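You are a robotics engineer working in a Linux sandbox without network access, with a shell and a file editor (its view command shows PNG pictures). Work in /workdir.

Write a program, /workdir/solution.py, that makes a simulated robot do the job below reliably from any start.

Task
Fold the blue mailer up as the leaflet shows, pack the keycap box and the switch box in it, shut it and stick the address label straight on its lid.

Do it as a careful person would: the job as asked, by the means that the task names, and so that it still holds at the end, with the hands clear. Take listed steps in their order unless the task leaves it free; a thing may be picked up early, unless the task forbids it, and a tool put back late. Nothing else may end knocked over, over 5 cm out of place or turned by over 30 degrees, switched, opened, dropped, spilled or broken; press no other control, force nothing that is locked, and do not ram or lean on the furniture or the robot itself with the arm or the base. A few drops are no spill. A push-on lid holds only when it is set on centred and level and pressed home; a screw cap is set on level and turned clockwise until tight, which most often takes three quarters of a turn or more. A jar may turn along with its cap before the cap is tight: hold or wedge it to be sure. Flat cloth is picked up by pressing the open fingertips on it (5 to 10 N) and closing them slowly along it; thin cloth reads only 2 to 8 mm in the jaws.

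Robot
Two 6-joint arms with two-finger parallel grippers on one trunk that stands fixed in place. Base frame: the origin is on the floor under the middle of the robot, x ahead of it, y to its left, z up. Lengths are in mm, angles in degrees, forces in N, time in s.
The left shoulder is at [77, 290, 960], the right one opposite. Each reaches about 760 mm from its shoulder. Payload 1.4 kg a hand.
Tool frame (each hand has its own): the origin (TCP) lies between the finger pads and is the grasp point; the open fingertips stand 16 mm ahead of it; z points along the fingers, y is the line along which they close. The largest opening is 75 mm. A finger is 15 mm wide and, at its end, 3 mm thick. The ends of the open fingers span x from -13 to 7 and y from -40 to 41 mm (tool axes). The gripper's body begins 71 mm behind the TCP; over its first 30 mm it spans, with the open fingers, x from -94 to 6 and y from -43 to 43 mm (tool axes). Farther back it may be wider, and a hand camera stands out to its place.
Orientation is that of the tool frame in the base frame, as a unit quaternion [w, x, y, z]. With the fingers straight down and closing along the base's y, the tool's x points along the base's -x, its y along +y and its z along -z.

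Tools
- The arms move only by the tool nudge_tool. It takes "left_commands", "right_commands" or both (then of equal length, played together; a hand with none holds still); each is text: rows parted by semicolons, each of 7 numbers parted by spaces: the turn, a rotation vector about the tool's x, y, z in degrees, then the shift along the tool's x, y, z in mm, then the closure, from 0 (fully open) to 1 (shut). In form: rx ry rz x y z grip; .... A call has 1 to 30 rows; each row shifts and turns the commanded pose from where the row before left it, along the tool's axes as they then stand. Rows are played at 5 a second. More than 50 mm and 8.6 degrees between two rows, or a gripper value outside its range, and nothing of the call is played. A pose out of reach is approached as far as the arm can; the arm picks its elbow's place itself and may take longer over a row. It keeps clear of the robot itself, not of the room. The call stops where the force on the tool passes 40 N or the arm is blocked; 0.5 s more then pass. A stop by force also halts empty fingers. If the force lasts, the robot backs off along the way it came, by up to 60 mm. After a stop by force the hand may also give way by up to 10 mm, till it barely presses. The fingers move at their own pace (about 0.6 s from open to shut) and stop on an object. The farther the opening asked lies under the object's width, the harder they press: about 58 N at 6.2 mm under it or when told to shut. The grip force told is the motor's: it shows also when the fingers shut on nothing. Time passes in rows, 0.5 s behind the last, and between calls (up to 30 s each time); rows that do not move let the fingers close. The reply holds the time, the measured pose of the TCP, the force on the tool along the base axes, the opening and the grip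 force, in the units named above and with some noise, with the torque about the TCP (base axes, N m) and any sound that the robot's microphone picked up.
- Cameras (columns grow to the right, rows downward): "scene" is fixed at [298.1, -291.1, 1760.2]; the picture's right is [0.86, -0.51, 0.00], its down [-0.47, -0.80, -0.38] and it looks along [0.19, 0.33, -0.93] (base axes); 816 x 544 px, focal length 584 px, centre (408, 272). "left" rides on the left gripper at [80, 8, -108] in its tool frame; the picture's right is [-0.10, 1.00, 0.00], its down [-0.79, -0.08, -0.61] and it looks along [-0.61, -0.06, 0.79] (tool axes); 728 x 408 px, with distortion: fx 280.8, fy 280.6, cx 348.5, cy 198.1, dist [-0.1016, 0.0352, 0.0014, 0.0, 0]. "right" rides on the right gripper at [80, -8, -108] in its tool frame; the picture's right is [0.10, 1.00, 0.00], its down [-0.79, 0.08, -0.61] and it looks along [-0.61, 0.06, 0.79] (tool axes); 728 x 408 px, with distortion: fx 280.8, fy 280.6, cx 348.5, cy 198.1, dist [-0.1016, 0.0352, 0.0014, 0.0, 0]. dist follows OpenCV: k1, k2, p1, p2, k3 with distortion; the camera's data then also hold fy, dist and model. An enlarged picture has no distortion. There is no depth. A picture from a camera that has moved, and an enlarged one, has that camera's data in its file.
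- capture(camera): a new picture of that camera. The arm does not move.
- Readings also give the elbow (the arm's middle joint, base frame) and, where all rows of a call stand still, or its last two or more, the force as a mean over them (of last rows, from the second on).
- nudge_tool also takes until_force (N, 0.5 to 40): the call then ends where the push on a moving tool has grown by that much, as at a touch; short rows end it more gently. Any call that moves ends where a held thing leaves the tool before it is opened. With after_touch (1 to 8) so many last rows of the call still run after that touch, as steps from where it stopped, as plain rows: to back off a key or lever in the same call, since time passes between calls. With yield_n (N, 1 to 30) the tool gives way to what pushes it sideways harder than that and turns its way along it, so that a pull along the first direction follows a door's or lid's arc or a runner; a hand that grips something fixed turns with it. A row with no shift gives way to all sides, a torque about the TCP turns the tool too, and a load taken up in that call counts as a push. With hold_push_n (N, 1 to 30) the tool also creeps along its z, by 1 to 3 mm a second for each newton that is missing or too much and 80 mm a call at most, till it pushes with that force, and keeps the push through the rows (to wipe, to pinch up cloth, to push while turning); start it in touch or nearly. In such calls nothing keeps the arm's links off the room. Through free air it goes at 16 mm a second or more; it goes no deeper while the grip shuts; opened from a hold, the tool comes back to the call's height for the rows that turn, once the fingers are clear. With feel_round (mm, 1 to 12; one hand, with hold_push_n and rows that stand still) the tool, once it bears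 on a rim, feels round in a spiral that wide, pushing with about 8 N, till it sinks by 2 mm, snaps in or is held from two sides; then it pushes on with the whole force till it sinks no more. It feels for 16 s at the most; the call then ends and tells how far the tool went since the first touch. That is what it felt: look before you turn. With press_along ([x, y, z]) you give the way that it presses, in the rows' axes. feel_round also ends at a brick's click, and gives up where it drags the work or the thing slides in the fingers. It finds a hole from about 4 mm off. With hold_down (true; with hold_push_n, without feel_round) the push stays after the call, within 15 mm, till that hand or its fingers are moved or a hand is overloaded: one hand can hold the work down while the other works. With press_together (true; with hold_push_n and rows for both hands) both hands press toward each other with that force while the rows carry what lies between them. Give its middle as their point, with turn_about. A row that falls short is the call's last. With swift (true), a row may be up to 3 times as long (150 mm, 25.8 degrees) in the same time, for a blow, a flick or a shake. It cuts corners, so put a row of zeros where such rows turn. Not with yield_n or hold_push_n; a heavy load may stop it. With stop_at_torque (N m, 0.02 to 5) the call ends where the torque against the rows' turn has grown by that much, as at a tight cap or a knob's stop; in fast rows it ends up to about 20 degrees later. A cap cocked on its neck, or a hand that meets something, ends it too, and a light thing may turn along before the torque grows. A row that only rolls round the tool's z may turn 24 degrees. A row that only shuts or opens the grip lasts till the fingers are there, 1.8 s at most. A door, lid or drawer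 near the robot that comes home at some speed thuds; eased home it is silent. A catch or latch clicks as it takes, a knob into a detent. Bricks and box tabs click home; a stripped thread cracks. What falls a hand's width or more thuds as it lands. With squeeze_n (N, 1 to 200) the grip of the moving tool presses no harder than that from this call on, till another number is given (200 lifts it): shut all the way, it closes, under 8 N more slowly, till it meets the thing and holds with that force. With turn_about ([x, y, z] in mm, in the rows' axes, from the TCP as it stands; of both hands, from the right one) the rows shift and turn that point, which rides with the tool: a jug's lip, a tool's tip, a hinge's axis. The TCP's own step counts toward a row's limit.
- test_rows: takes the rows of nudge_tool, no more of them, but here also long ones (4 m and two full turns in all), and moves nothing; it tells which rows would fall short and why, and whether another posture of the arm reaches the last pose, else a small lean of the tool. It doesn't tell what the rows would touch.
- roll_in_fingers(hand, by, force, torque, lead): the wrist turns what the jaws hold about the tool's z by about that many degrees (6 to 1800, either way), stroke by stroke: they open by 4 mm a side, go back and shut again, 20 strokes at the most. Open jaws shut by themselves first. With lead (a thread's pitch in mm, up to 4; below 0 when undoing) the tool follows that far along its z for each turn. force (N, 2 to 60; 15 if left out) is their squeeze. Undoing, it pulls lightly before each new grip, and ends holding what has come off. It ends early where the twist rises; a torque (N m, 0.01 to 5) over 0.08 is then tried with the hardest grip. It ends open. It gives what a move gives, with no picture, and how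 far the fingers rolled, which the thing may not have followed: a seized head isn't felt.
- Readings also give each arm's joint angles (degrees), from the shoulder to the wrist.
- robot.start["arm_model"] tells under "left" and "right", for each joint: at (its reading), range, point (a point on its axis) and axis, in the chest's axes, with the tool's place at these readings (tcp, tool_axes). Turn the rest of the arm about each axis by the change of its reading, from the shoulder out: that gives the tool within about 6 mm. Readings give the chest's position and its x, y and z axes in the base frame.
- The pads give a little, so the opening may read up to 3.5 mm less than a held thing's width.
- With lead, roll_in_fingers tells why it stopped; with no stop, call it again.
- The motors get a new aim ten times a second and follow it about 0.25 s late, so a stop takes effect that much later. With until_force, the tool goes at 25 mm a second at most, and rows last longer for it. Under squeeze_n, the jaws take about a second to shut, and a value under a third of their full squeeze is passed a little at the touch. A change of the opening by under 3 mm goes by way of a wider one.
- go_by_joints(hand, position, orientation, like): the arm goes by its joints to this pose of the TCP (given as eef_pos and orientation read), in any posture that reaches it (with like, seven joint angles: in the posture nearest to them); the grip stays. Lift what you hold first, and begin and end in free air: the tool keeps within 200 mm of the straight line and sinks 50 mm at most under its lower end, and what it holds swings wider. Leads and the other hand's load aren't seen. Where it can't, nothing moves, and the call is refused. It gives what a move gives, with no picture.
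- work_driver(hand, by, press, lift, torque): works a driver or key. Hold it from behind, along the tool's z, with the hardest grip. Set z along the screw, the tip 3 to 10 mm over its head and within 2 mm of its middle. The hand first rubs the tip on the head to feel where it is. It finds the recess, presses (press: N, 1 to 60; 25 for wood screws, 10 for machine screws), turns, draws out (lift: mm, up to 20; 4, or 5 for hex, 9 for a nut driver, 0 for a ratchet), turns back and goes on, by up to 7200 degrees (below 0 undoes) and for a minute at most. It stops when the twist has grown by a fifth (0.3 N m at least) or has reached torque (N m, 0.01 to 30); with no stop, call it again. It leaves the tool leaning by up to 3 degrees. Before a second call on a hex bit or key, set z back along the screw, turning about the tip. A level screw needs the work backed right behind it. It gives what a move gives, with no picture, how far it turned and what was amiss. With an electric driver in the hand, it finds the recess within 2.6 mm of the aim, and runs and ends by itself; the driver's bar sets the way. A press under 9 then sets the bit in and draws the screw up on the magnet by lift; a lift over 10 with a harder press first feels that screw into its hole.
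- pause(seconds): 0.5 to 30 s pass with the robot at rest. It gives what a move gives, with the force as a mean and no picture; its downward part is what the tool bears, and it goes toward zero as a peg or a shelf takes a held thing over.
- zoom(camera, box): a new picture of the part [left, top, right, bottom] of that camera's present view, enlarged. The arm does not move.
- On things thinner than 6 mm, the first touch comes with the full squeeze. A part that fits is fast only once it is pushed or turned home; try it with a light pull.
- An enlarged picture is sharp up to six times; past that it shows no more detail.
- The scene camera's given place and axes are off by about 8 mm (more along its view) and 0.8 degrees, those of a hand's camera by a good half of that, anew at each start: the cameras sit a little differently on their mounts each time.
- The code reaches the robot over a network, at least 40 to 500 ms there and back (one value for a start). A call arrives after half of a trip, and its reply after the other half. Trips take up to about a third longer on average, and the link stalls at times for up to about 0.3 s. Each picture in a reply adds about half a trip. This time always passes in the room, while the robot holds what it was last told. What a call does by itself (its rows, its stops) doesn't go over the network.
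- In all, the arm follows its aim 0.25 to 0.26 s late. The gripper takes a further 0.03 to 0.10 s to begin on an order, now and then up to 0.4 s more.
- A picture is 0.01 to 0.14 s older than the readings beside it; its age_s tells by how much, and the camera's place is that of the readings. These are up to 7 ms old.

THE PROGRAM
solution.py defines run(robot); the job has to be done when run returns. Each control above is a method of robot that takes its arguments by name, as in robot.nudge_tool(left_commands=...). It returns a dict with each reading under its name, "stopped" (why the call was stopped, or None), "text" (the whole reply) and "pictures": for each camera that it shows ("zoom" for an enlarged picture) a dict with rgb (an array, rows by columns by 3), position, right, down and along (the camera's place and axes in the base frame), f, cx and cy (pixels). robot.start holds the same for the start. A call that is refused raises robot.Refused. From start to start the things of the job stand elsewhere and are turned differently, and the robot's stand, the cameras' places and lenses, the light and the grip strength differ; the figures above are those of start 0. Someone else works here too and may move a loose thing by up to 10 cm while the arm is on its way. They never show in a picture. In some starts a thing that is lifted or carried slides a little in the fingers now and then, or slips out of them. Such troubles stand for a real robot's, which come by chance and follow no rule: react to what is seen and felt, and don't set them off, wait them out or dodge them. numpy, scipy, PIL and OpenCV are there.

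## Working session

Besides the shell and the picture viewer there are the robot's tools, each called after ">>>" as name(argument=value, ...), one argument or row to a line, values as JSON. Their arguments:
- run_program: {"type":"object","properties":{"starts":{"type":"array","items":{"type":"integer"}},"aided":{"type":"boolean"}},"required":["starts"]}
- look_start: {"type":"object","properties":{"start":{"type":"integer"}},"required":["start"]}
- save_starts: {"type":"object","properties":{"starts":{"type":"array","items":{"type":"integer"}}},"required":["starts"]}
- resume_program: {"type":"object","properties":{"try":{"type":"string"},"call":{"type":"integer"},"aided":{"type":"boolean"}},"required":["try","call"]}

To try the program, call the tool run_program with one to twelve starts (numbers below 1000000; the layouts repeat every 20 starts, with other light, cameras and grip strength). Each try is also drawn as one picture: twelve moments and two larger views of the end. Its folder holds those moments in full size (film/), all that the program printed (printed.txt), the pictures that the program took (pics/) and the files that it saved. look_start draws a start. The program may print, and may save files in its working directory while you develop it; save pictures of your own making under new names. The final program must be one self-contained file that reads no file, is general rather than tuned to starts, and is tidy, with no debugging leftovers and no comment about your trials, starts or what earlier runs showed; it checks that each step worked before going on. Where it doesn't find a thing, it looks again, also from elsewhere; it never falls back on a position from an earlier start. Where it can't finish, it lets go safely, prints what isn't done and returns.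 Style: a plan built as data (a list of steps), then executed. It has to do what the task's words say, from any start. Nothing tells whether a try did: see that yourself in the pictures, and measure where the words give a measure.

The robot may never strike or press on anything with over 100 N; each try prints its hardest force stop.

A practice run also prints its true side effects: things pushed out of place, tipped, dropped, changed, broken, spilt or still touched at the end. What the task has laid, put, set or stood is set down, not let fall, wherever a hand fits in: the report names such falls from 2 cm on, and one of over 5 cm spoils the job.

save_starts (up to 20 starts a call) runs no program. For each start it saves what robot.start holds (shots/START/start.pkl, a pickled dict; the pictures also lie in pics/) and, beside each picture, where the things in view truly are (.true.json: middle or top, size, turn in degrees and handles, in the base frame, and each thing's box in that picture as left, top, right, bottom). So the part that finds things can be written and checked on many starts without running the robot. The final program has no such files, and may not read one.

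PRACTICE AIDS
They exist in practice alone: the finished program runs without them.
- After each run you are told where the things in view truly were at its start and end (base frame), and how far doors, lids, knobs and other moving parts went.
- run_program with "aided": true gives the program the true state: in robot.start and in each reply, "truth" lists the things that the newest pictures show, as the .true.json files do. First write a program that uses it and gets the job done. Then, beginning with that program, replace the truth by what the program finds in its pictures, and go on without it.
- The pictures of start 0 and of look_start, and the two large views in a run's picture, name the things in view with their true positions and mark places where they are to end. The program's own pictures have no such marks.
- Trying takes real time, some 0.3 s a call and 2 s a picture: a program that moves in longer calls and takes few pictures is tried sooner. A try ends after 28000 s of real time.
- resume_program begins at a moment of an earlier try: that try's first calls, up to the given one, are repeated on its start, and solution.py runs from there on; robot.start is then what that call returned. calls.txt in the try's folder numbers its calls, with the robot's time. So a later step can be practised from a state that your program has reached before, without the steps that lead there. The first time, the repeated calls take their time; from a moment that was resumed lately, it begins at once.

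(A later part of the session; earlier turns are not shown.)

```bash
cd /workdir && wc -l src/* && cat src/job.py src/bench.py
```

```text
    1 src/ORDER
  125 src/belief.py
  247 src/bench.py
  134 src/find.py
  424 src/job.py
  119 src/kin.py
   87 src/model.py
  205 src/motion.py
  150 src/room.py
  203 src/strokes.py
  187 src/vision.py
 1882 total


# ---------------------------------------------------------------- the steps

WALL_ANGLES = np.arange(0, 100, 2.0)
FLAP_ANGLES = np.arange(0, 130, 3.0)


def box_block(name, top):
    size = BOXES[name][0]
    return Block(top @ pose(p=(0, 0, -size[2] / 2)), size)


def feeder_block(label):
    return Block(label @ pose(p=(0, LABEL_TO_FEEDER, -FEEDER[2] / 2)), FEEDER)


def while_held(side, aims, hold):
    """The work of making a stroke while the other hand has a hold."""
    return [(side, aims, hold.aim), (hold.side, hold.way, None)]


class Job(Bench):
    """The steps of the job. Each raises Trouble unless it has seen, heard or felt that it worked."""

    def find_blank(self):
        for side in SIGN:
            self.reset(side, self.parking[side])
        view = self.picture("scene")
        T, _ = find_mailer(view, self.camera(view), standing(WORKSPACE), {}, 320, np.arange(-180, 180, 4))
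        self.belief.expect("mailer", site_of(T), (8, 8, 3))
        if not self.look("scene"):
            raise Trouble("the flat mailer isn't in sight")
        self.survey(view)

    def survey(self, view=None):
        """Find what else stands on the table."""
        view = view or self.picture("scene")
        camera, known = self.camera(view), [apply(self.belief.mailer(), EDGES[name][0]) for name in PANELS]
        for name, (size, _) in BOXES.items():
            top, match = find_box(view, camera, standing(WORKSPACE, size[2]), name, 450)
            if match > 0.6:
                self.things[name] = box_block(name, top)
                known.append(apply(top, cuboid(size)))
        label, match = find_label(view, camera, standing(WORKSPACE, FEEDER[2]), 420, np.arange(-180, 180, 6), True)
        if match > 0.72:
            self.things.update(feeder=feeder_block(label), label=Block(label, (*LABEL, 10)))
            known += [apply(label, cuboid(FEEDER) + (0, LABEL_TO_FEEDER, 0)), apply(label, rectangle(*LABEL))]
        self.things["clutter"] = Clutter(view, camera, known)

    def calibrate(self, side):
        """Look at the blank from several sides, to learn where the hand truly is."""
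        stances = itertools.product((-60, -15, 30, 75, 120), (-28, 0, 30), (-8, 15, 42))
        poses = np.array([self.belief.mailer() @ hand(side, (0, 60, 0), stance).back(100).T for stance in stances])
        joints, room = inverse(side, poses)[0], self.margin(side, [Aim(np.eye(4), JAWS)], poses)
        novelty = np.where(room > 12, 1000 + room, -1)
        looks, fingertips = 0, False
        for _ in range(10):
            i = novelty.argmax()
            novelty = np.minimum(novelty, np.linalg.norm((joints - joints[i]) * (1, 1, 1, 1, 1.5, 0.4), axis=1))
            self.reach(side, [Aim(np.eye(4), JAWS)], poses[i])
            looks += self.look(side)
            low = Aim(pose(p=(30, 0, 50)), JAWS)
            if looks > 1 and not fingertips and self.margin(side, [low], poses[i]) > 8:
                self.stroke(side, [low], 150)
                fingertips = self.see_fingertips(side)
            if looks > 4 and fingertips:
                return self.park(side)
        raise Trouble(f"the {side} hand's camera didn't see enough")

    def wall_hold(self, side):
        return wall_hold(side, self.angle("front"))

    def lid_hold(self, side):
        return lid_hold(side, self.angle("back"), self.angle("lid"))

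    def handles(self):
        """The holds by which the mailer can be moved as it now is."""
        kinds = [self.wall_hold] * int(self.angle("front") > 70) + [self.lid_hold] * int(self.angle("back") > 70) or [floor_hold]
        if self.angle("lid") > 75:
            kinds = [top_hold]
        return [kind(side) for kind in kinds for side in SIGN]

    def choose(self, work, *choices, dragged=None):
        """The arguments, one of each choice, with which some work has the best site; earlier ones count for more."""
        dragged = self.handles()[0].force > 0 if dragged is None else dragged
        best, chosen = -40.0, None
        for arguments in itertools.product(*choices):
            site = self.site_for(work(*arguments), dragged, best + 1)
            if site:
                best, chosen = site.score, arguments
        if chosen is None:
            raise NoRoom
        return chosen

    def bring(self, work, hold=None):
        """Move the mailer to where there is room for some work, and take a hold on it there."""
        work = work + ([(hold.side, hold.way, None)] if hold else [])
        now, handles = self.belief.mailer(), self.handles()
        site = self.site_for(work, handles[0].force > 0)
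        if not site or site.room < -3:
            raise NoRoom
        carries = hold and any(np.allclose(hold.aim.T, handle.aim.T) for handle in handles) and self.margin(hold.side, hold.way, now) > 3
        if not carries and not np.allclose(site.place, site_of(now)):
            handle = max(handles, key=lambda handle: min(self.margin(handle.side, handle.way, np.array([now, standing(site.place)])).min(), 16))
            self.take_hold(handle)
            self.carry(handle.side, work + [(handle.side, handle.way, None)])
            self.leave(handle.side)
        if hold:
            self.take_hold(hold)
        if carries:
            self.carry(hold.side, work)

    def bend_flap(self, flap, enough, tilts):
        """Nip a flap between its edge and its crease and lever it up, a little higher each time."""
        def work(tilt, x, side):
            return [(side, nip_landing(side, flap, x)[::3] + [nip(side, flap, x, tilt)], None)]

        for count in range(8):
            if self.angle(flap) > enough:
                return
            if not count or self.site_for(work(tilt, x, side), stay=True).room < -3:
                tilt, x, side = self.choose(work, tilts, (25, -25), SIGN)
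                self.bring(work(tilt, x, side))
                self.approach(side, nip_landing(side, flap, x))
            landing, top = nip_landing(side, flap, x), min(tilt, 21 + 3 * self.angle(flap))
            self.reach(side, landing)
            self.exits[side] = [(0, 0, 0), (0, 0, 55)]
            self.stroke(side, landing, 100)
            self.pinch(side, [nip(side, flap, x, t) for t in [-3] * 6 + list(np.linspace(0, top, 11)) + [top] * 10], 12)
            self.stroke(side, [nip(side, flap, x, top, JAWS), nip(side, flap, x, top / 2, JAWS, 0).but(5 * Z, JAWS), landing[0]], 150)
            self.exits[side] = []
            self.belief.loosen(flap, 10)
            self.inspect(side, {flap: WALL_ANGLES})
        raise Trouble("the flap doesn't stay up")

    def raise_front(self):
        """Push the front wall in as far as it goes, so that it springs back to upright."""
        def work(stance, lean, side):
            return while_held(side, front_push(side, lean, now)[::2], braced_hold(OTHER[side], stance))

        now = self.angle("front")
        stance, lean, side = self.choose(work, ((15, 48, 5), (0, 36, -5)), (16, 28), SIGN)
        way = front_push(side, lean, now)
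        self.bring(work(stance, lean, side), braced_hold(OTHER[side], stance))
        self.approach(side, way)
        self.belief.expect("front", 82, 6)
        self.stroke(side, way, 50)
        self.wait(6)
        self.stroke(side, [way[-5].but(-4 * Y), way[-5].but((0, -20, 45))], 300)
        self.leave(OTHER[side])
        self.inspect(side, {"front": WALL_ANGLES})
        if self.angle("front") < 79:
            raise Trouble("the front wall leans out")

    def lead_lid(self, first, last, seconds):
        """Lead the lid by its tuck flap along a part of its arc, keep it there and come back with it."""
        def work(stance, lean, side):
            return while_held(side, lid_arc(side, lean)[last:first:-2], flap_hold(OTHER[side], stance))

        def gripping(side):
            return [(side, tuck_hold(side, self.belief.angles()).way, None)]

        side = next((side for side, arm in self.arms.items() if self.exits[side] and not arm.aim.force.any()), None)
        if not side:
            side, = self.choose(gripping, SIGN)
            self.bring([], tuck_hold(side, self.belief.angles()))
            self.belief.expect("tuck", 90 - self.angle("back") / 2, 5)
        stance, lean, _ = self.choose(work, ((0, 32, 22), (0, 32, -5)), (3, 18), [side], dragged=False)
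        arc = lid_arc(side, lean)
        self.carry(side, work(stance, lean, side))
        self.take_hold(flap_hold(OTHER[side], stance))
        self.stroke(side, arc[first:last + 1], 100)
        self.wait(seconds)
        self.stroke(side, [aim.but() for aim in arc[last - 1:last // 2:-1]], 150)
        return side

    def lift_lid(self):
        """Bend the back wall till the lid stays clear of the table."""
        side = self.lead_lid(0, 7, 2)
        for crease, angle, spread in (("back", 58, 5), ("lid", 3, 4), ("tuck", 47, 5)):
            self.belief.expect(crease, angle, spread)
        self.park(OTHER[side])

    def raise_back(self):
        """Lead the lid over to the front as far as it goes, so that the back wall springs back to upright."""
        side = self.lead_lid(4, 11, 9)
        self.exits[side] = [(0, 0, 0), (0, -22, 55)]
        self.leave(side)
        for crease, angle, spread in (("back", 80, 5), ("lid", 1, 3), ("tuck", 22, 8)):
            self.belief.expect(crease, angle, spread)
        self.leave(OTHER[side])
        self.peer(side, apply(self.belief.mailer(), (0, 0, 70)))
        self.inspect(side, {"back": WALL_ANGLES})
        if self.angle("back") < 74:
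            raise Trouble("the back wall leans out")

    def fold_ears(self, side):
        """Sweep the ears of one side in, while the other hand holds the front wall upright."""
        other = OTHER[side]
        held = wall_grip(other, 88).but(force=(0, 0, -4))
        sweeps = {"front": ear_sweep(side, "front", 88), "back": ear_sweep(side, "back", self.angle("back"))}
        self.bring([(side, sweeps["front"] + sweeps["back"], held)], self.wall_hold(other))
        self.stroke(other, [held])
        front = self.angle("front")
        self.belief.expect("front", 88, 2)
        for wall, sweep in sweeps.items():
            ear = f"{side} {wall} ear"
            if self.angle(ear) < 82:
                self.approach(side, sweep)
                self.stroke(side, sweep)
                self.wait(4)
                self.stroke(side, [aim.but() for aim in sweep[-2:3:-1]] + [sweep[4].but(mirrored(side, (30, 0, 50)))], 150)
                self.belief.expect(ear, 90, 8)
                self.belief.loosen("mailer", (2, 2, 1.5))
                self.belief.loosen("back", 2)
        self.leave(other)
        self.belief.expect("front", front, 2)
        ears = {f"{side} {wall} ear": FLAP_ANGLES for wall in sweeps}
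        self.inspect(other, ears)
        if min(map(self.angle, ears)) < 82:
            raise Trouble("an ear sprang back")

    def fold_side(self, side):
        """Tip the mailer by its lid, get under a side's flap, roll it over the ears and push it home."""
        other = OTHER[side]
        held, upright = lid_grip(other, self.angle("back") - 3), lid_grip(other, 89, 11).but(force=(0, 0, -0.5))
        tipped, under, roll = held.placed(side_lifted(side)), under_flap(side), flap_roll(side)
        self.bring([(side, under + roll[::2] + [side_grip(side, 9)], upright), (other, [held, tipped, upright], None)], self.lid_hold(other))
        self.approach(side, under)
        self.stroke(other, [tipped])
        self.stroke(side, under)
        self.stroke(other, [held])
        self.stroke(side, roll[:3])
        self.stroke(other, [upright])
        clicks = self.clicks
        self.stroke(side, roll[3:], 60)
        self.exits[side] = [(0, 0, 4), (0, -25, 70)]
        self.pinch(side, [side_grip(side, 21)] * 6, 60)
        self.pinch(side, [side_grip(side, 21)] * 2, 7)
        self.stroke(side, [side_grip(side, height, 0, force) for height, force in ((15, 3), (10, 8), (9, 13), (9, 13), (9, 13))], 40)
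        for crease, angle, spread in ((side + " outer", 90, 2), (side + " top", 81, 3), (side + " inner", 99, 3), ("back", 90, 3),
                                      (side + " front ear", 90, 0.1), (side + " back ear", 90, 0.1), ("lid", 0, 3)):
            self.belief.expect(crease, angle, spread)
        self.leave(side)
        self.stroke(other, [lid_grip(other, 88)])
        self.leave(other)
        self.inspect(side)
        if self.clicks == clicks:
            raise Trouble("the side's tab didn't click home")

    def sight_box(self, name):
        """Search the table for a box: with the scene camera, and then with the hands."""
        size = BOXES[name][0]
        self.unshade(apply(standing(WORKSPACE), np.mgrid[-350:351:50, -250:251:50, 0:1].reshape(3, -1).T), 0.05)
        view = self.picture("scene")
        top, match = find_box(view, self.camera(view), standing(WORKSPACE, size[2]), name, 450)
        for side, x, y in [(side, x, y * SIGN[side]) for side in SIGN for x, y in ((550, 220), (300, 220), (450, 0))]:
            if match < 0.6 and self.peer(side, (x, y, TABLE_Z), 200):
                view = self.picture(side)
                top, match = find_box(view, self.camera(view), standing((x, y, -90), size[2]), name, 250)
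        if match < 0.6:
            raise Trouble(f"the {name} isn't in sight")
        self.things[name] = box_block(name, top)

    def box_grips(self, name, leans):
        """The ways to grip a box: the room that each has, the hand, the box's frame and the lean."""
        frames = [standing(site_of(self.things[name].T) + (0, 0, turn)) for turn in (0, 180)]
        return [(self.margin(side, [box_grip(side, lean, 70).but((0, 0, z)) for z in (0, 45)], frame, ignore=name), side, frame, lean)
                for side in SIGN for frame in frames for lean in leans]

    def pick_box(self, name, side, frame, lean):
        size, aim, arm = BOXES[name][0], box_grip(side, lean, 70), self.arms[side]
        self.reach(side, [aim.but((0, 0, 45))], frame)
        view = self.picture(side)
        top, match = find_box(view, self.camera(view), standing(site_of(frame), size[2]), name, 130)
        if match < 0.6:
            raise Trouble(f"the {name} is gone")
        self.things[name], arm.frame = box_block(name, top), standing(site_of(top))
        if np.abs(wrap(site_of(top) - site_of(frame))).max() > 20:
            raise Trouble(f"the {name} has moved")
        self.stroke(side, [aim.but((0, 0, 30)), aim], 100)
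        self.settle(side)
        self.exits[side] = [(0, 0, 0), (0, 0, 45)]
        if abs(self.pinch(side, [aim.but(opening=0)] * 6, 14) - size[0]) > 4:
            self.stroke(side, [aim], 200)
            raise Trouble(f"the {name} isn't between the jaws")
        self.exits[side] = []
< truncated lines 302-391 >
...0, tilt, lean)
        laying, pin = self.label_laying(side, (90, -50, lean), 70), label_hold(other)
        presses = [top_hold(other, LABEL_PLACE[0], LABEL_PLACE[1] + y, 34, 6) for y in (26, 0, -26)]
        self.bring([(side, laying + [laying[-1].but((0, -40, 0))], None), (other, pin.way, laying[-1]), (other, [press.aim for press in presses], None)])
        scoop = label_scoop(side, stance)
        self.reach(side, [scoop[0].but((0, 0, 50))], label)
        view = self.picture(side)
        label, match = find_label(view, self.camera(view), label, 20, np.arange(-12, 13, 4))
        if match < 0.6:
            raise Trouble("the label isn't on the feeder")
        self.arms[side].frame = label
        self.stroke(side, scoop[:2], 60)
        self.settle(side)
        self.stroke(side, scoop[2:], 40)
        self.pinch(side, [label_grip(side, stance, -25, z, opening) for z, opening in ((4, 20), (6, 14), (7, 9), (8, 4), (9, 0), (9, 0), (9, 0))], 20)
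        self.stroke(side, [label_grip(side, stance, -20, 35), label_grip(side, stance, -25, 70)], 40)
        self.things.pop("label")
        self.reach(side, laying)
        self.stroke(side, laying, 40)
        self.exits[side] = [(0, 0, 0), (0, -9, -5), (0, -31, 0), (0, -40, 35)]
        self.take_hold(pin)
        self.stroke(side, [laying[-1].but(opening=10)], 40)
        self.park(side)
        for press in presses:
            self.take_hold(press)
        self.park(other)


PLAN = [
    ("find the mailer", Job.find_blank, ()),
    ("calibrate the left arm", Job.calibrate, ("left",)),
    ("calibrate the right arm", Job.calibrate, ("right",)),
    ("survey the table", Job.survey, ()),
    ("bend the front wall's edge up", Job.bend_flap, ("front", 11, (22, 18))),
    ("raise the front wall", Job.raise_front, ()),
    ("stand the tuck flap up", Job.bend_flap, ("tuck", 48, (40, 30))),
    ("lift the lid", Job.lift_lid, ()),
    ("raise the back wall", Job.raise_back, ()),
    ("fold the left ears in", Job.fold_ears, ("left",)),
    ("fold the right ears in", Job.fold_ears, ("right",)),
    ("fold the left side", Job.fold_side, ("left",)),
    ("fold the right side", Job.fold_side, ("right",)),
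    ("pack the keycap box", Job.pack, ("keycap box", "left")),
    ("pack the switch box", Job.pack, ("switch box", "right")),
    ("shut the lid", Job.shut, ("left",)),
    ("stick the label on", Job.stick_label, ()),
]


# ---------------------------------------------------------------- working at the table

Site = collections.namedtuple("Site", "place room score")
USUAL_SITE = np.array([380.0, 70, -90])
SITE_GRID = np.mgrid[-120:136:15, -180:181:15, -45:46:7.5].reshape(3, -1).T


def parking(side, eye):
    """The tool's pose, out of the way, at which an arm hides least of the table from an eye."""
    spots = np.mgrid[200:701:25, -330:371:25, 750:751].reshape(3, -1).T
    weights = np.exp(-((spots[:, :2] - (400, 40)) ** 2).sum(1) / 250 ** 2)
    postures = [np.array([-swing, 0, 92, 78, 90, 0.0]) for swing in range(20, 91, 10)]
    hidden = [weights @ shaded(eye, spots, shading_balls(side, q, JAWS)) / weights.sum() - q[0] / 5000 for q in postures]
    return forward(side, postures[np.argmin(hidden)])[0]


class Bench(Body):
    """The robot at its table: it looks at the mailer, and moves in a thing's frame, clear of what stands there."""

    def __init__(self, robot):
        super().__init__(robot)
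        self.things = {}
        self.exits = {side: [] for side in SIGN}
        self.parking = {side: parking(side, self.lenses["scene"].told[:3, 3]) for side in SIGN}

    def angle(self, crease):
        return self.belief.get(crease)[0]

    def card(self):
        return apply(self.belief.mailer(), card_points(self.belief.angles()))

    def blocks(self):
        return list(self.things.values()) + panel_blocks(self.belief.mailer(), self.belief.angles())

    # Planning

    def posture(self, side, aim, frame):
        """The room to an arm's limits at an aim, its balls, and its balls as the motors are told it."""
        q, room = inverse(side, inv(self.belief.base(side)) @ frame @ aim.T)
        read = q - self.belief.bend(side, USUAL_TORQUE)
        led = read + yielding(side, q, frame[..., :3, :3] @ aim.force)
        return np.minimum(room, range_room(read)), arm_balls(side, q, aim.opening), arm_balls(side, led, aim.opening)

    def margin(self, side, aims, frame, partner=None, ignore=None):
        """How much room (mm or degrees) a stroke has to the arm's limits, the things and the other hand's aim.

        frame may be a stack of frames.
        """
        blocks = [thing for name, thing in self.things.items() if name != ignore]
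        gaps = []
        for aim in aims:
            room, balls, led = self.posture(side, aim, frame)
            gaps += [room - 3, clearance(balls, TRUNK + blocks) - 5, clearance(led, TRUNK) - 15]
            if partner:
                _, others, others_led = self.posture(OTHER[side], partner, frame)
                gaps += [arm_gap(led, others) - 20, arm_gap(led, others_led) - 4]
        return np.min(gaps, 0)

    def best_site(self, now, gaps, dragged, best, enough=16.0):
        """The site at which the least of some gaps (functions of sites) is widest, that gap and a score; near sites count for more."""
        sites = np.r_[[now], USUAL_SITE + SITE_GRID + wrap(now - USUAL_SITE, 7.5) * Z]
        costs = sum(np.linalg.norm((sites - site) * (1, 1, 3), axis=1) / 50 for site in (now, USUAL_SITE))
        costs += dragged * 10 * np.abs(sites - now)[:, 2]
        costs[0] -= 3
        choice = None
        for batch in np.split(np.argsort(costs), [1, 50, 250, 1000, 3000]):
            least = np.full(len(batch), enough)
            for gap in gaps:
                hopeful = least - costs[batch] > best
                batch, least = batch[hopeful], least[hopeful]
                if len(batch):
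                    least = np.minimum(least, gap(sites[batch]))
            if (least - costs[batch] > best).any():
                i = np.argmax(least - costs[batch])
                best, choice = least[i] - costs[batch[i]], (sites[batch[i]], least[i])
        return choice and Site(*choice, best)

    def site_for(self, work, dragged=False, best=-40.0, stay=False):
        """The best site of the mailer for some strokes, and its score. Each is given as a hand, its aims and the other hand's aim.

        A mailer that is dragged under the fingertips hardly turns.
        """
        now, card = self.belief.get("mailer"), card_points(self.belief.angles())

        def free(sites):
            gap = np.min([thing.distance(apply(standing(sites, 8), card)).min(-1) for thing in self.things.values()], 0)
            return np.minimum(gap, 4 * gap)

        def room(side, aim, partner):
            return lambda sites: self.margin(side, [aim], standing(sites), partner)

        slack = 18 - min(free(now), 10)
        gaps = [room(side, aim, None) for side, aims, _ in work for aim in aims[::-1]]
        gaps += [free, lambda sites: self.things["clutter"].support(apply(standing(sites), rectangle(160, 100))).min(-1) + 20]
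        gaps += [lambda sites, share=share: free(now + share * (sites - now)) + slack for share in (0.2, 0.4, 0.6, 0.8)]
        gaps += [room(side, aim, partner) for side, aims, partner in work if partner for aim in aims]
        return Site(now, min(gap(now[None])[0] for gap in gaps), 0) if stay else self.best_site(now, gaps, dragged, best)

    # Moving

    def reach(self, side, aims, frame=None):
        """Take a hand to the first aim of a stroke; the other hand makes room if it is free."""
        self.leave(side)
        arm, other = self.arms[side], OTHER[side]
        arm.frame = self.belief.mailer() if frame is None else frame
        aims = [aim.placed(arm.frame) for aim in aims]
        if not self.exits[other] and clearance(np.array([self.balls(side, aim) for aim in aims]), [], self.balls(other)).min() < 30:
            self.park(other)
        self.travel(side, aims[0], self.blocks())

    def approach(self, side, aims):
        """Reach a stroke's first aim and see from there where the mailer is."""
        self.reach(side, aims)
        self.look(side)
        self.arms[side].frame = self.belief.mailer()

    def stroke(self, side, aims, speed=80.0):
        self.move(side, [aim.placed(self.arms[side].frame) for aim in aims], speed)

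    def pinch(self, side, aims, force):
        """Play one row for each aim, with jaws that squeeze this hard; gives their opening."""
        aims = [aim.placed(self.arms[side].frame) for aim in aims]
        self.play(side, [(aim, self.belief.joints(side, aim.T)) for aim in aims], squeeze_n=force)
        return self.arms[side].opening

    def take_hold(self, hold):
        side, aim = hold.side, hold.aim
        self.approach(side, hold.way)
        self.exits[side] = [(0, 0, 0), hold.outside]
        if hold.force:
            self.stroke(side, [hold.way[0], aim.but(8 * Z), aim.but(1.5 * Z), aim.but(1.5 * Z, force=-hold.force * Z), aim.but(1.5 * Z, force=hold.way[1].force)], 110)
            return
        self.stroke(side, hold.way, 100)
        self.settle(side)
        if not 1 < self.pinch(side, [aim.but(opening=opening) for opening in (24, 11, 0, 0, 0)], 50) < 6:
            raise Trouble(f"the {side} hand didn't get hold of the card")

    def leave(self, side):
        """Let go of the card, if a hand holds it."""
        arm, shifts, self.exits[side] = self.arms[side], self.exits[side], []
        if shifts:
            opening = 34.0 if arm.aim.opening < arm.opening - 0.7 else arm.aim.opening
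            self.move(side, [arm.aim.but(arm.frame[:3, :3] @ shift, opening) for shift in shifts], 150)

    def park(self, side):
        self.leave(side)
        if np.linalg.norm(self.arms[side].aim.T[:3, 3] - self.parking[side][:3, 3]) > 40:
            self.travel(side, Aim(self.parking[side], self.arms[side].aim.opening), self.blocks())

    def carry(self, side, work):
        """Take the mailer to a site for some work, with the hand that grips it or presses on it."""
        arm = self.arms[side]
        for count in range(4):
            now, start = self.belief.get("mailer"), arm.aim
            if count and self.site_for(work, stay=True).room > 6:
                return
            site = self.site_for(work + [(side, [start.placed(inv(self.belief.mailer()))], None)], start.force.any())
            if not site or site.room < -3:
                raise NoRoom
            if np.allclose(site.place, now):
                return
            moves = [standing(now + share * (site.place - now)) @ inv(standing(now)) for share in (0, 0.5, 1)]
            pull = 0.55 * start.force[2] * unit((start.T - moves[-1] @ start.T)[:3, 3])
            self.move(side, [Aim(D @ start.T, start.opening, start.force + pull) for D in moves] + [start.placed(moves[-1])], 90)
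            arm.frame = moves[-1] @ arm.frame
            doubt = 0.15 * (site.place - now) * start.force.any()
            self.belief.x[self.belief.index["mailer"]] = site.place - doubt
            self.belief.loosen("mailer", (8, 8, 4) + np.abs(doubt))
            if not self.look("scene") and not self.search_near(80):
                raise Trouble("the mailer didn't come along")

    # Looking

    def look(self, name, scans=None):
        """Bring the belief up to date from one picture; scans names creases and the angles they may have.

        Gives whether the mailer and those creases were seen.
        """
        belief = self.belief
        view = self.picture(name, self.card() if name == "scene" else None, 30)
        before = {side: belief.tool(side, arm.wanted) for side, arm in self.arms.items()}
        seen = belief.see_mailer(view)
        for crease, candidates in (scans or {}).items() if seen else ():
            angle = scan_crease(view, inv(self.camera(view)) @ belief.mailer(), belief.angles(), crease, candidates)
            if angle is None:
                seen = False
            elif abs(angle - self.angle(crease)) > 4:
                belief.expect(crease, angle, 2)
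        for side, arm in self.arms.items():
            change = belief.tool(side, arm.wanted) @ inv(before[side])
            arm.aim, arm.frame = arm.aim.placed(change), change @ arm.frame
        return seen

    def peer(self, side, point, distance=110.0, skip=0):
        """Take a hand to where its camera has a good view of a point; False if it can't."""
        frame = pose(standing(WORKSPACE)[:3, :3], point)
        aims = [hand(side, (0, 0, 0), (azimuth, 0, lean), JAWS).back(distance) for lean in (5, 25, 45) for azimuth in (0, 45, 90)]
        aims = [aim for aim in aims if self.margin(side, [aim], frame) > 10 and clearance(self.balls(side, aim.placed(frame)), self.blocks()) > 15]
        if len(aims) > skip:
            self.reach(side, [aims[skip]], frame)
        return len(aims) > skip

    def unshade(self, points, share=0.2):
        """Park the free arms that hide more than a share of some points from the scene camera."""
        for side, arm in self.arms.items():
            if not self.exits[side] and shaded(self.lenses["scene"].told[:3, 3], points, shading_balls(side, arm.q, arm.opening)).mean() > share:
                self.park(side)

    def inspect(self, side, scans=None):
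        """Look at the mailer with one camera after another, till it and the creases in scans are seen."""
        self.belief.loosen("mailer", (4, 4, 2))
        if self.look(side, scans):
            return
        self.belief.loosen("mailer", (10, 10, 4))
        self.unshade(self.card())
        if self.look("scene", scans):
            return
        self.locate()
        for side in (side, OTHER[side]):
            if self.peer(side, apply(self.belief.mailer(), (0, 0, 50))) and self.look(side, scans):
                return
        raise Trouble("the mailer can't be made out")

    def locate(self):
        """Search for the mailer with both arms out of the way."""
        for side in SIGN:
            self.leave(side)
        for side in SIGN:
            self.park(side)
        return self.search_near(130)

    def search_near(self, span):
        """Search the scene camera's picture for the mailer, round its last place."""
        belief = self.belief
        view = self.picture("scene", self.card(), span + 20)
        T = belief.mailer()
        for crease in ("back", "lid", "left outer", "right outer"):
            now = self.angle(crease)
            options = {angle: find_mailer(view, self.camera(view), T, {**belief.angles(), crease: angle}, span, np.arange(-40, 41, 4))
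                       for angle in (np.arange(0, 91, 15) if belief.spread(crease) > 5 else [now])}
            angle = max(options, key=lambda angle: options[angle][1])
            T = options[angle][0]
            belief.expect(crease, angle, min(belief.spread(crease)[0], 6))
        belief.expect("mailer", site_of(T), (8, 8, 3))
        return self.look("scene")
```

```bash
cd /workdir && cat src/strokes.py tmp/dev.py tmp/r.py mk show
```

```text
# ---------------------------------------------------------------- strokes, in the frame of the thing worked on
# They are written for the right hand and the mailer's right half; hand() mirrors them for the left ones.

LABEL_PLACE = (20.0, 2.0)
LID_TOP = 58.0


def mirrored(side, v):
    return np.multiply(v, (-SIGN[side], 1, 1))


def hand(side, point, stance, opening=0.0, finger=0, force=(0, 0, 0)):
    """The aim that puts a fingertip (+1, -1, or 0 for the middle between them) on a point.

    stance: where the camera points (0 to the front, 90 outward), the tilt toward finger +1, the lean toward the camera.
    """
    azimuth, tilt, lean = stance
    camera, across, up = np.array([[sin(azimuth), -cos(azimuth), 0], [cos(azimuth), sin(azimuth), 0], [0, 0, 1]])
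    tilted, closing = up * cos(tilt) + across * sin(tilt), across * cos(tilt) - up * sin(tilt)
    x, z = mirrored(side, [camera * cos(lean) - tilted * sin(lean), -tilted * cos(lean) - camera * sin(lean)])
    R = np.c_[x, np.cross(z, x), z]
    return Aim(pose(R, mirrored(side, point - closing * finger * opening / 2) - R @ TIP), opening, mirrored(side, force))


def on(panel, u, v, angles, off=0.0):
    """Where a point of the flat blank comes to lie; off is its distance from the panel's middle, toward the outer face."""
    return apply(panel_poses(angles)[panel], (u, v, -off))


class Hold:
    """A way to hold the mailer: the hand comes to an aim from an offset, and presses with a force or else grips."""

    def __init__(self, side, aim, outside, force=0.0, brace=0.0):
        self.side, self.aim, self.outside, self.force = side, aim, mirrored(side, outside), force
        self.way = [aim.but(self.outside), aim.but(force=(0, -brace, -force))]


def floor_hold(side):
    return Hold(side, hand(side, (10, 5, 1.5), (90, 0, 0), 70), (0, 0, 62), 6)


def braced_hold(side, stance):
    return Hold(side, hand(side, (60, 22, 2.5), stance), (0, 0, 50), 13, 3)


def flap_hold(side, stance):
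    return Hold(side, hand(side, (122, -6, 2.5), stance), (0, 0, 50), 12)


def wall_hold(side, front):
    return Hold(side, wall_grip(side, front, 34), (25, -6, 50))


def lid_hold(side, back, lid):
    return Hold(side, lid_grip(side, back, lid, 40), (75, 5, 30))


def tuck_hold(side, angles):
    tilt = np.clip(90 - angles["back"] - angles["lid"] - angles["tuck"], -35, 0)
    return Hold(side, hand(side, on("tuck", -25, 213, angles), (90, tilt, 3), 60), 62 * np.array([0, sin(tilt), cos(tilt)]))


def top_hold(side, x=0.0, y=2.0, opening=70.0, force=8.0):
    return Hold(side, hand(side, mirrored(side, (x, y, LID_TOP - 1)), (0, 0, 10), opening), (0, 0, 28), force)


def nip(side, flap, x, tilt, opening=0.0, force=13.0):
    """One fingertip presses on the card behind a flap's crease, the other is beyond its edge; the hand tilts about the first."""
    inward, behind = {"front": (1, 12), "tuck": (-1, 14)}[flap]
    point = (x, PANELS[flap][1][1] + inward * behind, 1.5)
    return hand(side, point, (90, inward * tilt, 0), opening or 64, inward).but(opening=opening, force=-force * Z)


def nip_landing(side, flap, x):
    down = nip(side, flap, x, -3, JAWS)
    return [down.but(z * Z) for z in (55, 6, 1)] + [down, down]


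def front_push(side, lean, now):
    """One finger comes down before the front wall's raised edge and pushes it up and over."""
    def at_edge(angle, force=(0, 0, 0), gap=0.0, up=0.0):
        height = 56.6 * sin(angle) - min(56.6 * sin(now), 14)
        return hand(side, (-22, -50.5 - 56.6 * cos(angle) - gap, height + 5 * sin(lean) + up), (90, -9, lean), JAWS, -1, force)

    way = [at_edge(now, gap=10, up=45), at_edge(now, gap=10)] + [at_edge(now, (0, 3.5, 0))] * 2
    way += [at_edge(angle, (0, 4, 0.5)) for angle in np.linspace(now, max(now, 60), 4)]
    return way + [hand(side, on("front", -22, -94, {"front": angle}, 1.5), (90, -8 - angle / 10, lean), opening, -1,
                       force * np.array([0, sin(angle), cos(angle)]))
                  for angle, opening, force in ((80, 50, 3.5), (95, 36, 3.5), (115, 24, 3.5), (135, 24, 3.5), (155, 24, 4.5))]


def lid_arc(side, lean):
    """The jaws hold the tuck flap's foot and lead it round the back wall's crease, pulling the lid straight."""
    way = []
    for angle, tilt, pull in ((0, 18, 0), (10, 18, 0), (25, 18, 0), (45, 18, 0), (60, 18, 0.5), (75, 18, 0.5), (92, 18, 0.5),
                              (105, 18, 1), (120, 28, 1), (130, 33, 1.2), (140, 37, 1.5), (150, 40, 1.5)):
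        outward, onward = np.array([[0, cos(angle), sin(angle)], [0, -sin(angle), cos(angle)]])
        point = (-25, 50.5 - 8 * sin(tilt), 8 * cos(tilt)) + 154.2 * outward
        way.append(hand(side, point, (90, -tilt, lean), force=(pull * outward + onward) * (angle > 0)))
    return way


def wall_grip(side, front, opening=0.0):
    return hand(side, on("front", 42, -80.5, {"front": front}), (90, front - 90, 30), opening)


def lid_grip(side, back, lid=0.0, opening=0.0):
    return hand(side, on("lid", 56, 160, {"back": back, "lid": lid}), (90, 90 - back - lid, 57), opening)


def side_grip(side, height, opening=0.0, force=0.0):
    return hand(side, (76.5, 16, height), (0, 0, 47), opening, 0, (0, 0, -force))


def side_lifted(side):
    """The pose of the mailer that lifts the flap on one side."""
    return pose(p=(0, 0, 3)) @ hinge((80.25 * SIGN[side], 0, 0), (0, SIGN[side], 0), 10)


def ear_sweep(side, wall, angle):
    """A fingertip's way round an ear's crease, from outside."""
    ear, way = f"right {wall} ear", []
    for turn in (-25, 0, 25, 50, 75, 100, 125, 158):
        share = max(turn, 0) / 158
        if wall == "back":
            v, angles, stance = 65, {wall: angle + 3 * (turn > 0) * max(cos(turn), -0.3)}, (0, 48 + 10 * share, 30 + 5 * share)
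        else:
            v, angles, stance = -65, {wall: angle}, (0, 48 + 4 * share, 20 - 8 * share)
        point, inward = (on(ear, 109, v, {**angles, ear: turn}, off) for off in (4, 3))
        way.append(hand(side, point, stance, force=1.2 * (turn > 0) * (inward - point)))
    return [way[0].but(mirrored(side, (35, 0, 30)))] + way


def under_flap(side):
    return [hand(side, apply(side_lifted("right"), (x, -5, z)), (0, 52, 20)) for x, z in ((222, -8), (215, -27), (178, -24), (178, -10))]


def flap_roll(side):
    """One fingertip leads the flap up, over the ears and down inside, while the other comes to back the outer wall."""
    way = []
    for outer, over, tilt, span in ((40, 0, 52, 0), (60, 0, 48, 0), (78, 0, 42, 0), (90, 0, 40, 10), (90, 25, 36, 30),
                                    (90, 50, 32, 42), (90, 75, 28, None), (90, 100, 24, None), (90, 125, 18, None),
                                    (90, 150, 10, None), (90, 170, 3, None)):
        top = min(0.7 * over, 90)
        point = on("right inner", 179, -8, {"right outer": outer, "right top": top, "right inner": over - top}, 2.5)
        span = (82.5 - point[0]) / cos(tilt) if span is None else span
        way.append(hand(side, point, (0, tilt, 15 + outer / 4), span, -1))
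    return way + [side_grip(side, 21, 22).but(mirrored(side, (-4, 0, 0)))]


def wing_sweep(side):
    way = [hand(side, on("lid", u, 158, {"back": 90}, -ahead), (90, 0, 62), 48, -1)
           for u, ahead in ((102, -14), (102, 2), (97, 19), (85, 30), (70, 32), (56, 27), (48, 18))]
    return [way[0].but(mirrored(side, (35, 0, 10)))] + way


def wing_grip(side, opening, lid=0.0):
    return hand(side, on("lid", 46, 158, {"back": 90, "lid": lid}, 2), (90, -lid, 62), opening, 1)


def tuck_sweep(side, lid):
    way = [hand(side, on("tuck", 15, 241.7, {"back": 90, "lid": lid, "tuck": tuck}, 2.5), (90, 10 - lid + tuck / 5, 25), 56, -1)
           for tuck in (-22, 15, 45, 75, 100, 113)]
    return [way[0].but((0, 0, 40))] + way


def on_lid(side, lid, tilt, opening, force=0.0):
    return hand(side, on("lid", 15, 167.7, {"back": 90, "lid": lid}, 1.5), (90, tilt, 25), opening, 1, (0, 0, -force))


def over_tuck(side, lid, tuck):
    """One fingertip on the lid and the other on the tuck flap, which they keep bent."""
    angles = {"tuck": tuck}
    return on_lid(side, lid, 90 - lid - tuck / 2, np.linalg.norm(on("tuck", 0, 241.7, angles, 1.5) - on("lid", 0, 167.7, angles, 1.5)))


def lid_closing(side):
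    return ([over_tuck(side, lid, 120) for lid in (35, 50, 60, 70)]
            + [on_lid(side, *state) for state in ((71, -20, 45), (74, 0, 55), (90, 10, 70), (92, 10, 70, 6))])


def box_grip(side, lean, opening=0.0):
    return hand(side, (0, 2, 6), (0, 0, lean), opening)


def box_lowering(side, lean):
    place = hand(side, (26, 3, 8), (0, 0, lean))
    return [place.but((0, -8, 85)), place.but((0, -2, 50)), place.but((0, 0, 4)), place.but(force=(0, 0, -4))]


def label_grip(side, stance, y, z, opening=0.0):
    """The lower fingertip at a point under the label's middle line."""
    return hand(side, (0, y, z), stance, opening, -1)


def label_scoop(side, stance):
    return [label_grip(side, stance, *state) for state in ((-62, -14, 40), (-25, -14, 40), (-25, 2, 26))]


def label_hold(side):
    return Hold(side, hand(side, (5, 12, LID_TOP - 0.5), (110, 0, 40), 22).but((*LABEL_PLACE, 0)), (10, 0, 30), 5)

# ---- development helpers
import pickle,time,os,sys,traceback
np.set_printoptions(suppress=True,linewidth=200,precision=1)
cv2.setNumThreads(1)
_out=open('log.txt','w');L,R='left','right'
def say(*a): print(*a,file=_out,flush=True)
SHORT={'front wall':'front','back wall':'back','lid':'lid','tuck flap':'tuck'}
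for _s in SIGN:
    for _a,_b in [('front ear','front ear'),('back ear','back ear'),('lid wing','wing'),('outer wall','outer'),('wall top','top'),('inner wall','inner')]: SHORT[f'{_s} {_a}']=f'{_s} {_b}'
def abbr(n): return ''.join(w[0] for w in n.split()).upper() if ' ' in n else n
class Spy:
    def __init__(self,robot,n=0):
        self.r=robot;self.n=n;self.start=self.reply=robot.start;self.Refused=robot.Refused;self.t=0;self.fresh={}
    def __getattr__(self,k):
        f=getattr(self.r,k)
        def g(**kw):
            self.n+=1
            r=self.reply=f(**kw);self.t=r.get('t',self.t)
            if r.get('pictures'): self.fresh={t['name']:t for t in r.get('truth',[])}
            odd=[l for l in r['text'].splitlines() if k in('nudge_tool','go_by_joints','pause') and not l.startswith(('t:','left_','right_','chest','left joints allow','right joints allow','stops so far'))]
            if odd: say('   !',self.n,odd)
            return r
        return g
    def angles(self):
        A={SHORT[n[12:]]:t['now'] for n,t in self.fresh.items() if n[12:] in SHORT};m=self.fresh.get('blue mailer')
        for n,t in self.fresh.items():
            if n.endswith(' ear') and m and n.split()[3] not in A:
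                s,w=n.split()[2:4];v=rot((0,0,-m['yaw']))@t['axis']*SIGN[s]*(1 if w=='back' else -1);A[w]=np.degrees(np.arctan2(v[2],v[1]*(1 if w=='back' else -1)))
        return A
def ints(v): return ','.join(f'{x:.0f}' for x in v)
def cmp(b,label=''):
    m=b.robot.fresh.get('blue mailer');A=b.robot.angles();B=b.belief;last=b.__dict__.setdefault('shown',{})
    e=f"err {ints(B.get('mailer')-(*m['centre'][:2],m['yaw']))}"+(f" TILT {m['tilt']}" if m['tilt']>1 else '') if m else ''
    show=[k for k,v in B.angles().items() if abs(v-last.get(k,0))>2.5 or abs(A.get(k,v)-v)>3.5]
    say(' ',b.robot.n,label,ints(B.get('mailer')),e,' '.join(f'{abbr(k)}={b.angle(k):.0f}'+(f'/{A[k]:.0f}' if k in A else '') for k in show));last.update({k:b.angle(k) for k in show})
def hpeek(b,side,label='',w=80):
    b.picture(side,apply(b.tool(side),[(x,y,z) for x,z in((25,30),(-15,-15)) for y in(-w,w)]));cmp(b,f'hpeek {label} w={b.arms[side].opening}')
def peek(b,label=''): b.picture('scene',b.card(),40);cmp(b,f'peek {label}')
def where(b,side,label=''):
    a=b.arms[side];M=inv(a.frame)
    say('    ',side,label,'aim',ints(apply(M@a.aim.T,TIP)),'is',ints(apply(M@b.tool(side),TIP)),'lag',inverse(side,a.told)[0]-a.q,'w',a.opening,'F',ints(b.robot.reply.get(side+'_wrist_force',[])))
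CLS={k:globals()[k] for k in('Block','Clutter','Job','Arm','Aim','Belief','View')}
def dump(o):
    if type(o).__name__ in CLS: return ('@',type(o).__name__,{k:dump(v) for k,v in o.__dict__.items() if k not in('robot','rgb','open')})
    if isinstance(o,dict): return {k:dump(v) for k,v in o.items()}
    if isinstance(o,list): return [dump(v) for v in o]
    return o.astype(np.float32) if isinstance(o,np.ndarray) and o.size>20000 else o
def undump(o):
    if isinstance(o,tuple) and len(o)==3 and isinstance(o[0],str) and o[0]=='@':
        c=CLS[o[1]];x=c.__new__(c);x.__dict__.update({k:undump(v) for k,v in o[2].items()});return x
    if isinstance(o,dict): return {k:undump(v) for k,v in o.items()}
    if isinstance(o,list): return [undump(v) for v in o]
    return o
import gzip
def save(b,name):
    with gzip.open(f'ck_{name}.pkl','wb',1) as f: pickle.dump((b.robot.n,dump(b)),f)
def load(robot,run,name):
    n,d=pickle.load(gzip.open(f'/workdir/runs/{run}/ck_{name}.pkl'));b=undump(d);b.robot=Spy(robot,n);return b
_pics=open('looks.pkl','wb')
def _wrap():
    look,picture,pinch,best=Bench.look,Body.picture,Bench.pinch,Bench.best_site
    def look2(b,name,*a,**k):
        r=look(b,name,*a,**k);f=b.belief.fits;cmp(b,f"{name[0]}{'' if r else ' UNSEEN'} {f.sum()}/{len(f)}");return r
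    def picture2(b,*a,**k):
        v=picture(b,*a,**k);pickle.dump(dict(n=b.robot.n,view=dump(v),gain=b.gains[v.name],open=cv2.imencode('.png',v.open)[1],belief=dump(b.belief),truth=b.robot.fresh,tools={s:b.tool(s) for s in SIGN}),_pics);_pics.flush();return v
    def pinch2(b,side,*a):
        w=pinch(b,side,*a)
        if PINCH: where(b,side,f'pinch {b.robot.n}')
        return w
    def best2(b,*a,**k):
        r=best(b,*a,**k)
        if r and sys._getframe(2).f_code.co_name=='carry' or r and r[1]<-3 and sys._getframe(2).f_code.co_name=='bring': say('   site',ints(r[0]),round(r[1]))
        return r
    Bench.look,Body.picture,Bench.pinch,Bench.best_site=look2,picture2,pinch2,best2
    ch=Job.choose
    def ch2(b,*a,**k): r=ch(b,*a,**k);say('   chose',str(r).replace(' ','').replace('np.float64',''));return r
    Job.choose=ch2
_wrap();PINCH=1
def steps(b,first=0,last=99,tries=1):
    for i,(name,f,args) in list(enumerate(PLAN))[first:last+1]:
        say(f'## {i} {name} call {b.robot.n} t {b.robot.t} cpu {time.process_time():.0f}')
        if i>3: save(b,i)
        for k in range(tries):
            try:
                if k: b.recover()
                f(b,*args);break
            except Exception as e: say('TROUBLE',i,repr(e),[f'{x.name}:{x.line[:40]}' for x in traceback.extract_tb(e.__traceback__)[1:4]])
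        else: peek(b,'failed');return
    say(f'## {i+1} DONE call {b.robot.n} t {b.robot.t} cpu {time.process_time():.0f}');save(b,i+1)
def trace(b,side,l,*names):
    b.picture(side);m=b.robot.fresh.get('blue mailer',dict(centre=[0]*3,yaw=0,tilt=0));a=b.arms[side];M=inv(a.frame);w=a.opening;A=b.robot.angles()
    say('  ',b.robot.n,l,'aim',ints(apply(M@a.aim.T,TIP)),'is',ints(apply(M@b.tool(side),TIP)),'w',w,*[f'{abbr(n)}={A.get(n,-99):.0f}' for n in names],ints(m['centre']),m['yaw'],m['tilt'])
def stepwise(test,*names):
    st=Bench.stroke
    def st2(b,side,aims,speed=80.):
        if test(side,aims,speed):
            for i,a in enumerate(aims): st(b,side,[a],speed);trace(b,side,i,*names)
        else: st(b,side,aims,speed)
    Bench.stroke=st2

def run(robot):
    b=load(robot,'091_start10',5);stepwise(lambda s,a,v:v==50,'front')
    steps(b,5,9)
#!/bin/bash
cd /workdir; (for f in $(cat src/ORDER); do cat src/$f; done; cat tmp/dev.py "$@") > solution.py; python3 -m py_compile solution.py; date
#!/bin/bash
# show logs of the newest batch (or batch $B), from step $1 on, for starts $2...
cd /workdir; n=${B:-$(ls runs | tail -1 | cut -c1-3)}; from=$1; shift; date
for d in $(if [ $# = 0 ]; then ls -d runs/${n}_*; else for s in "$@"; do echo runs/${n}_start$s; done; fi); do echo "=== $d"; sed -n "/^## $from /,/^## ${TO:-99} /p" $d/log.txt | grep -Ev "${SKIP:-XXXX}" | cut -c1-${W:-200}; done
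```

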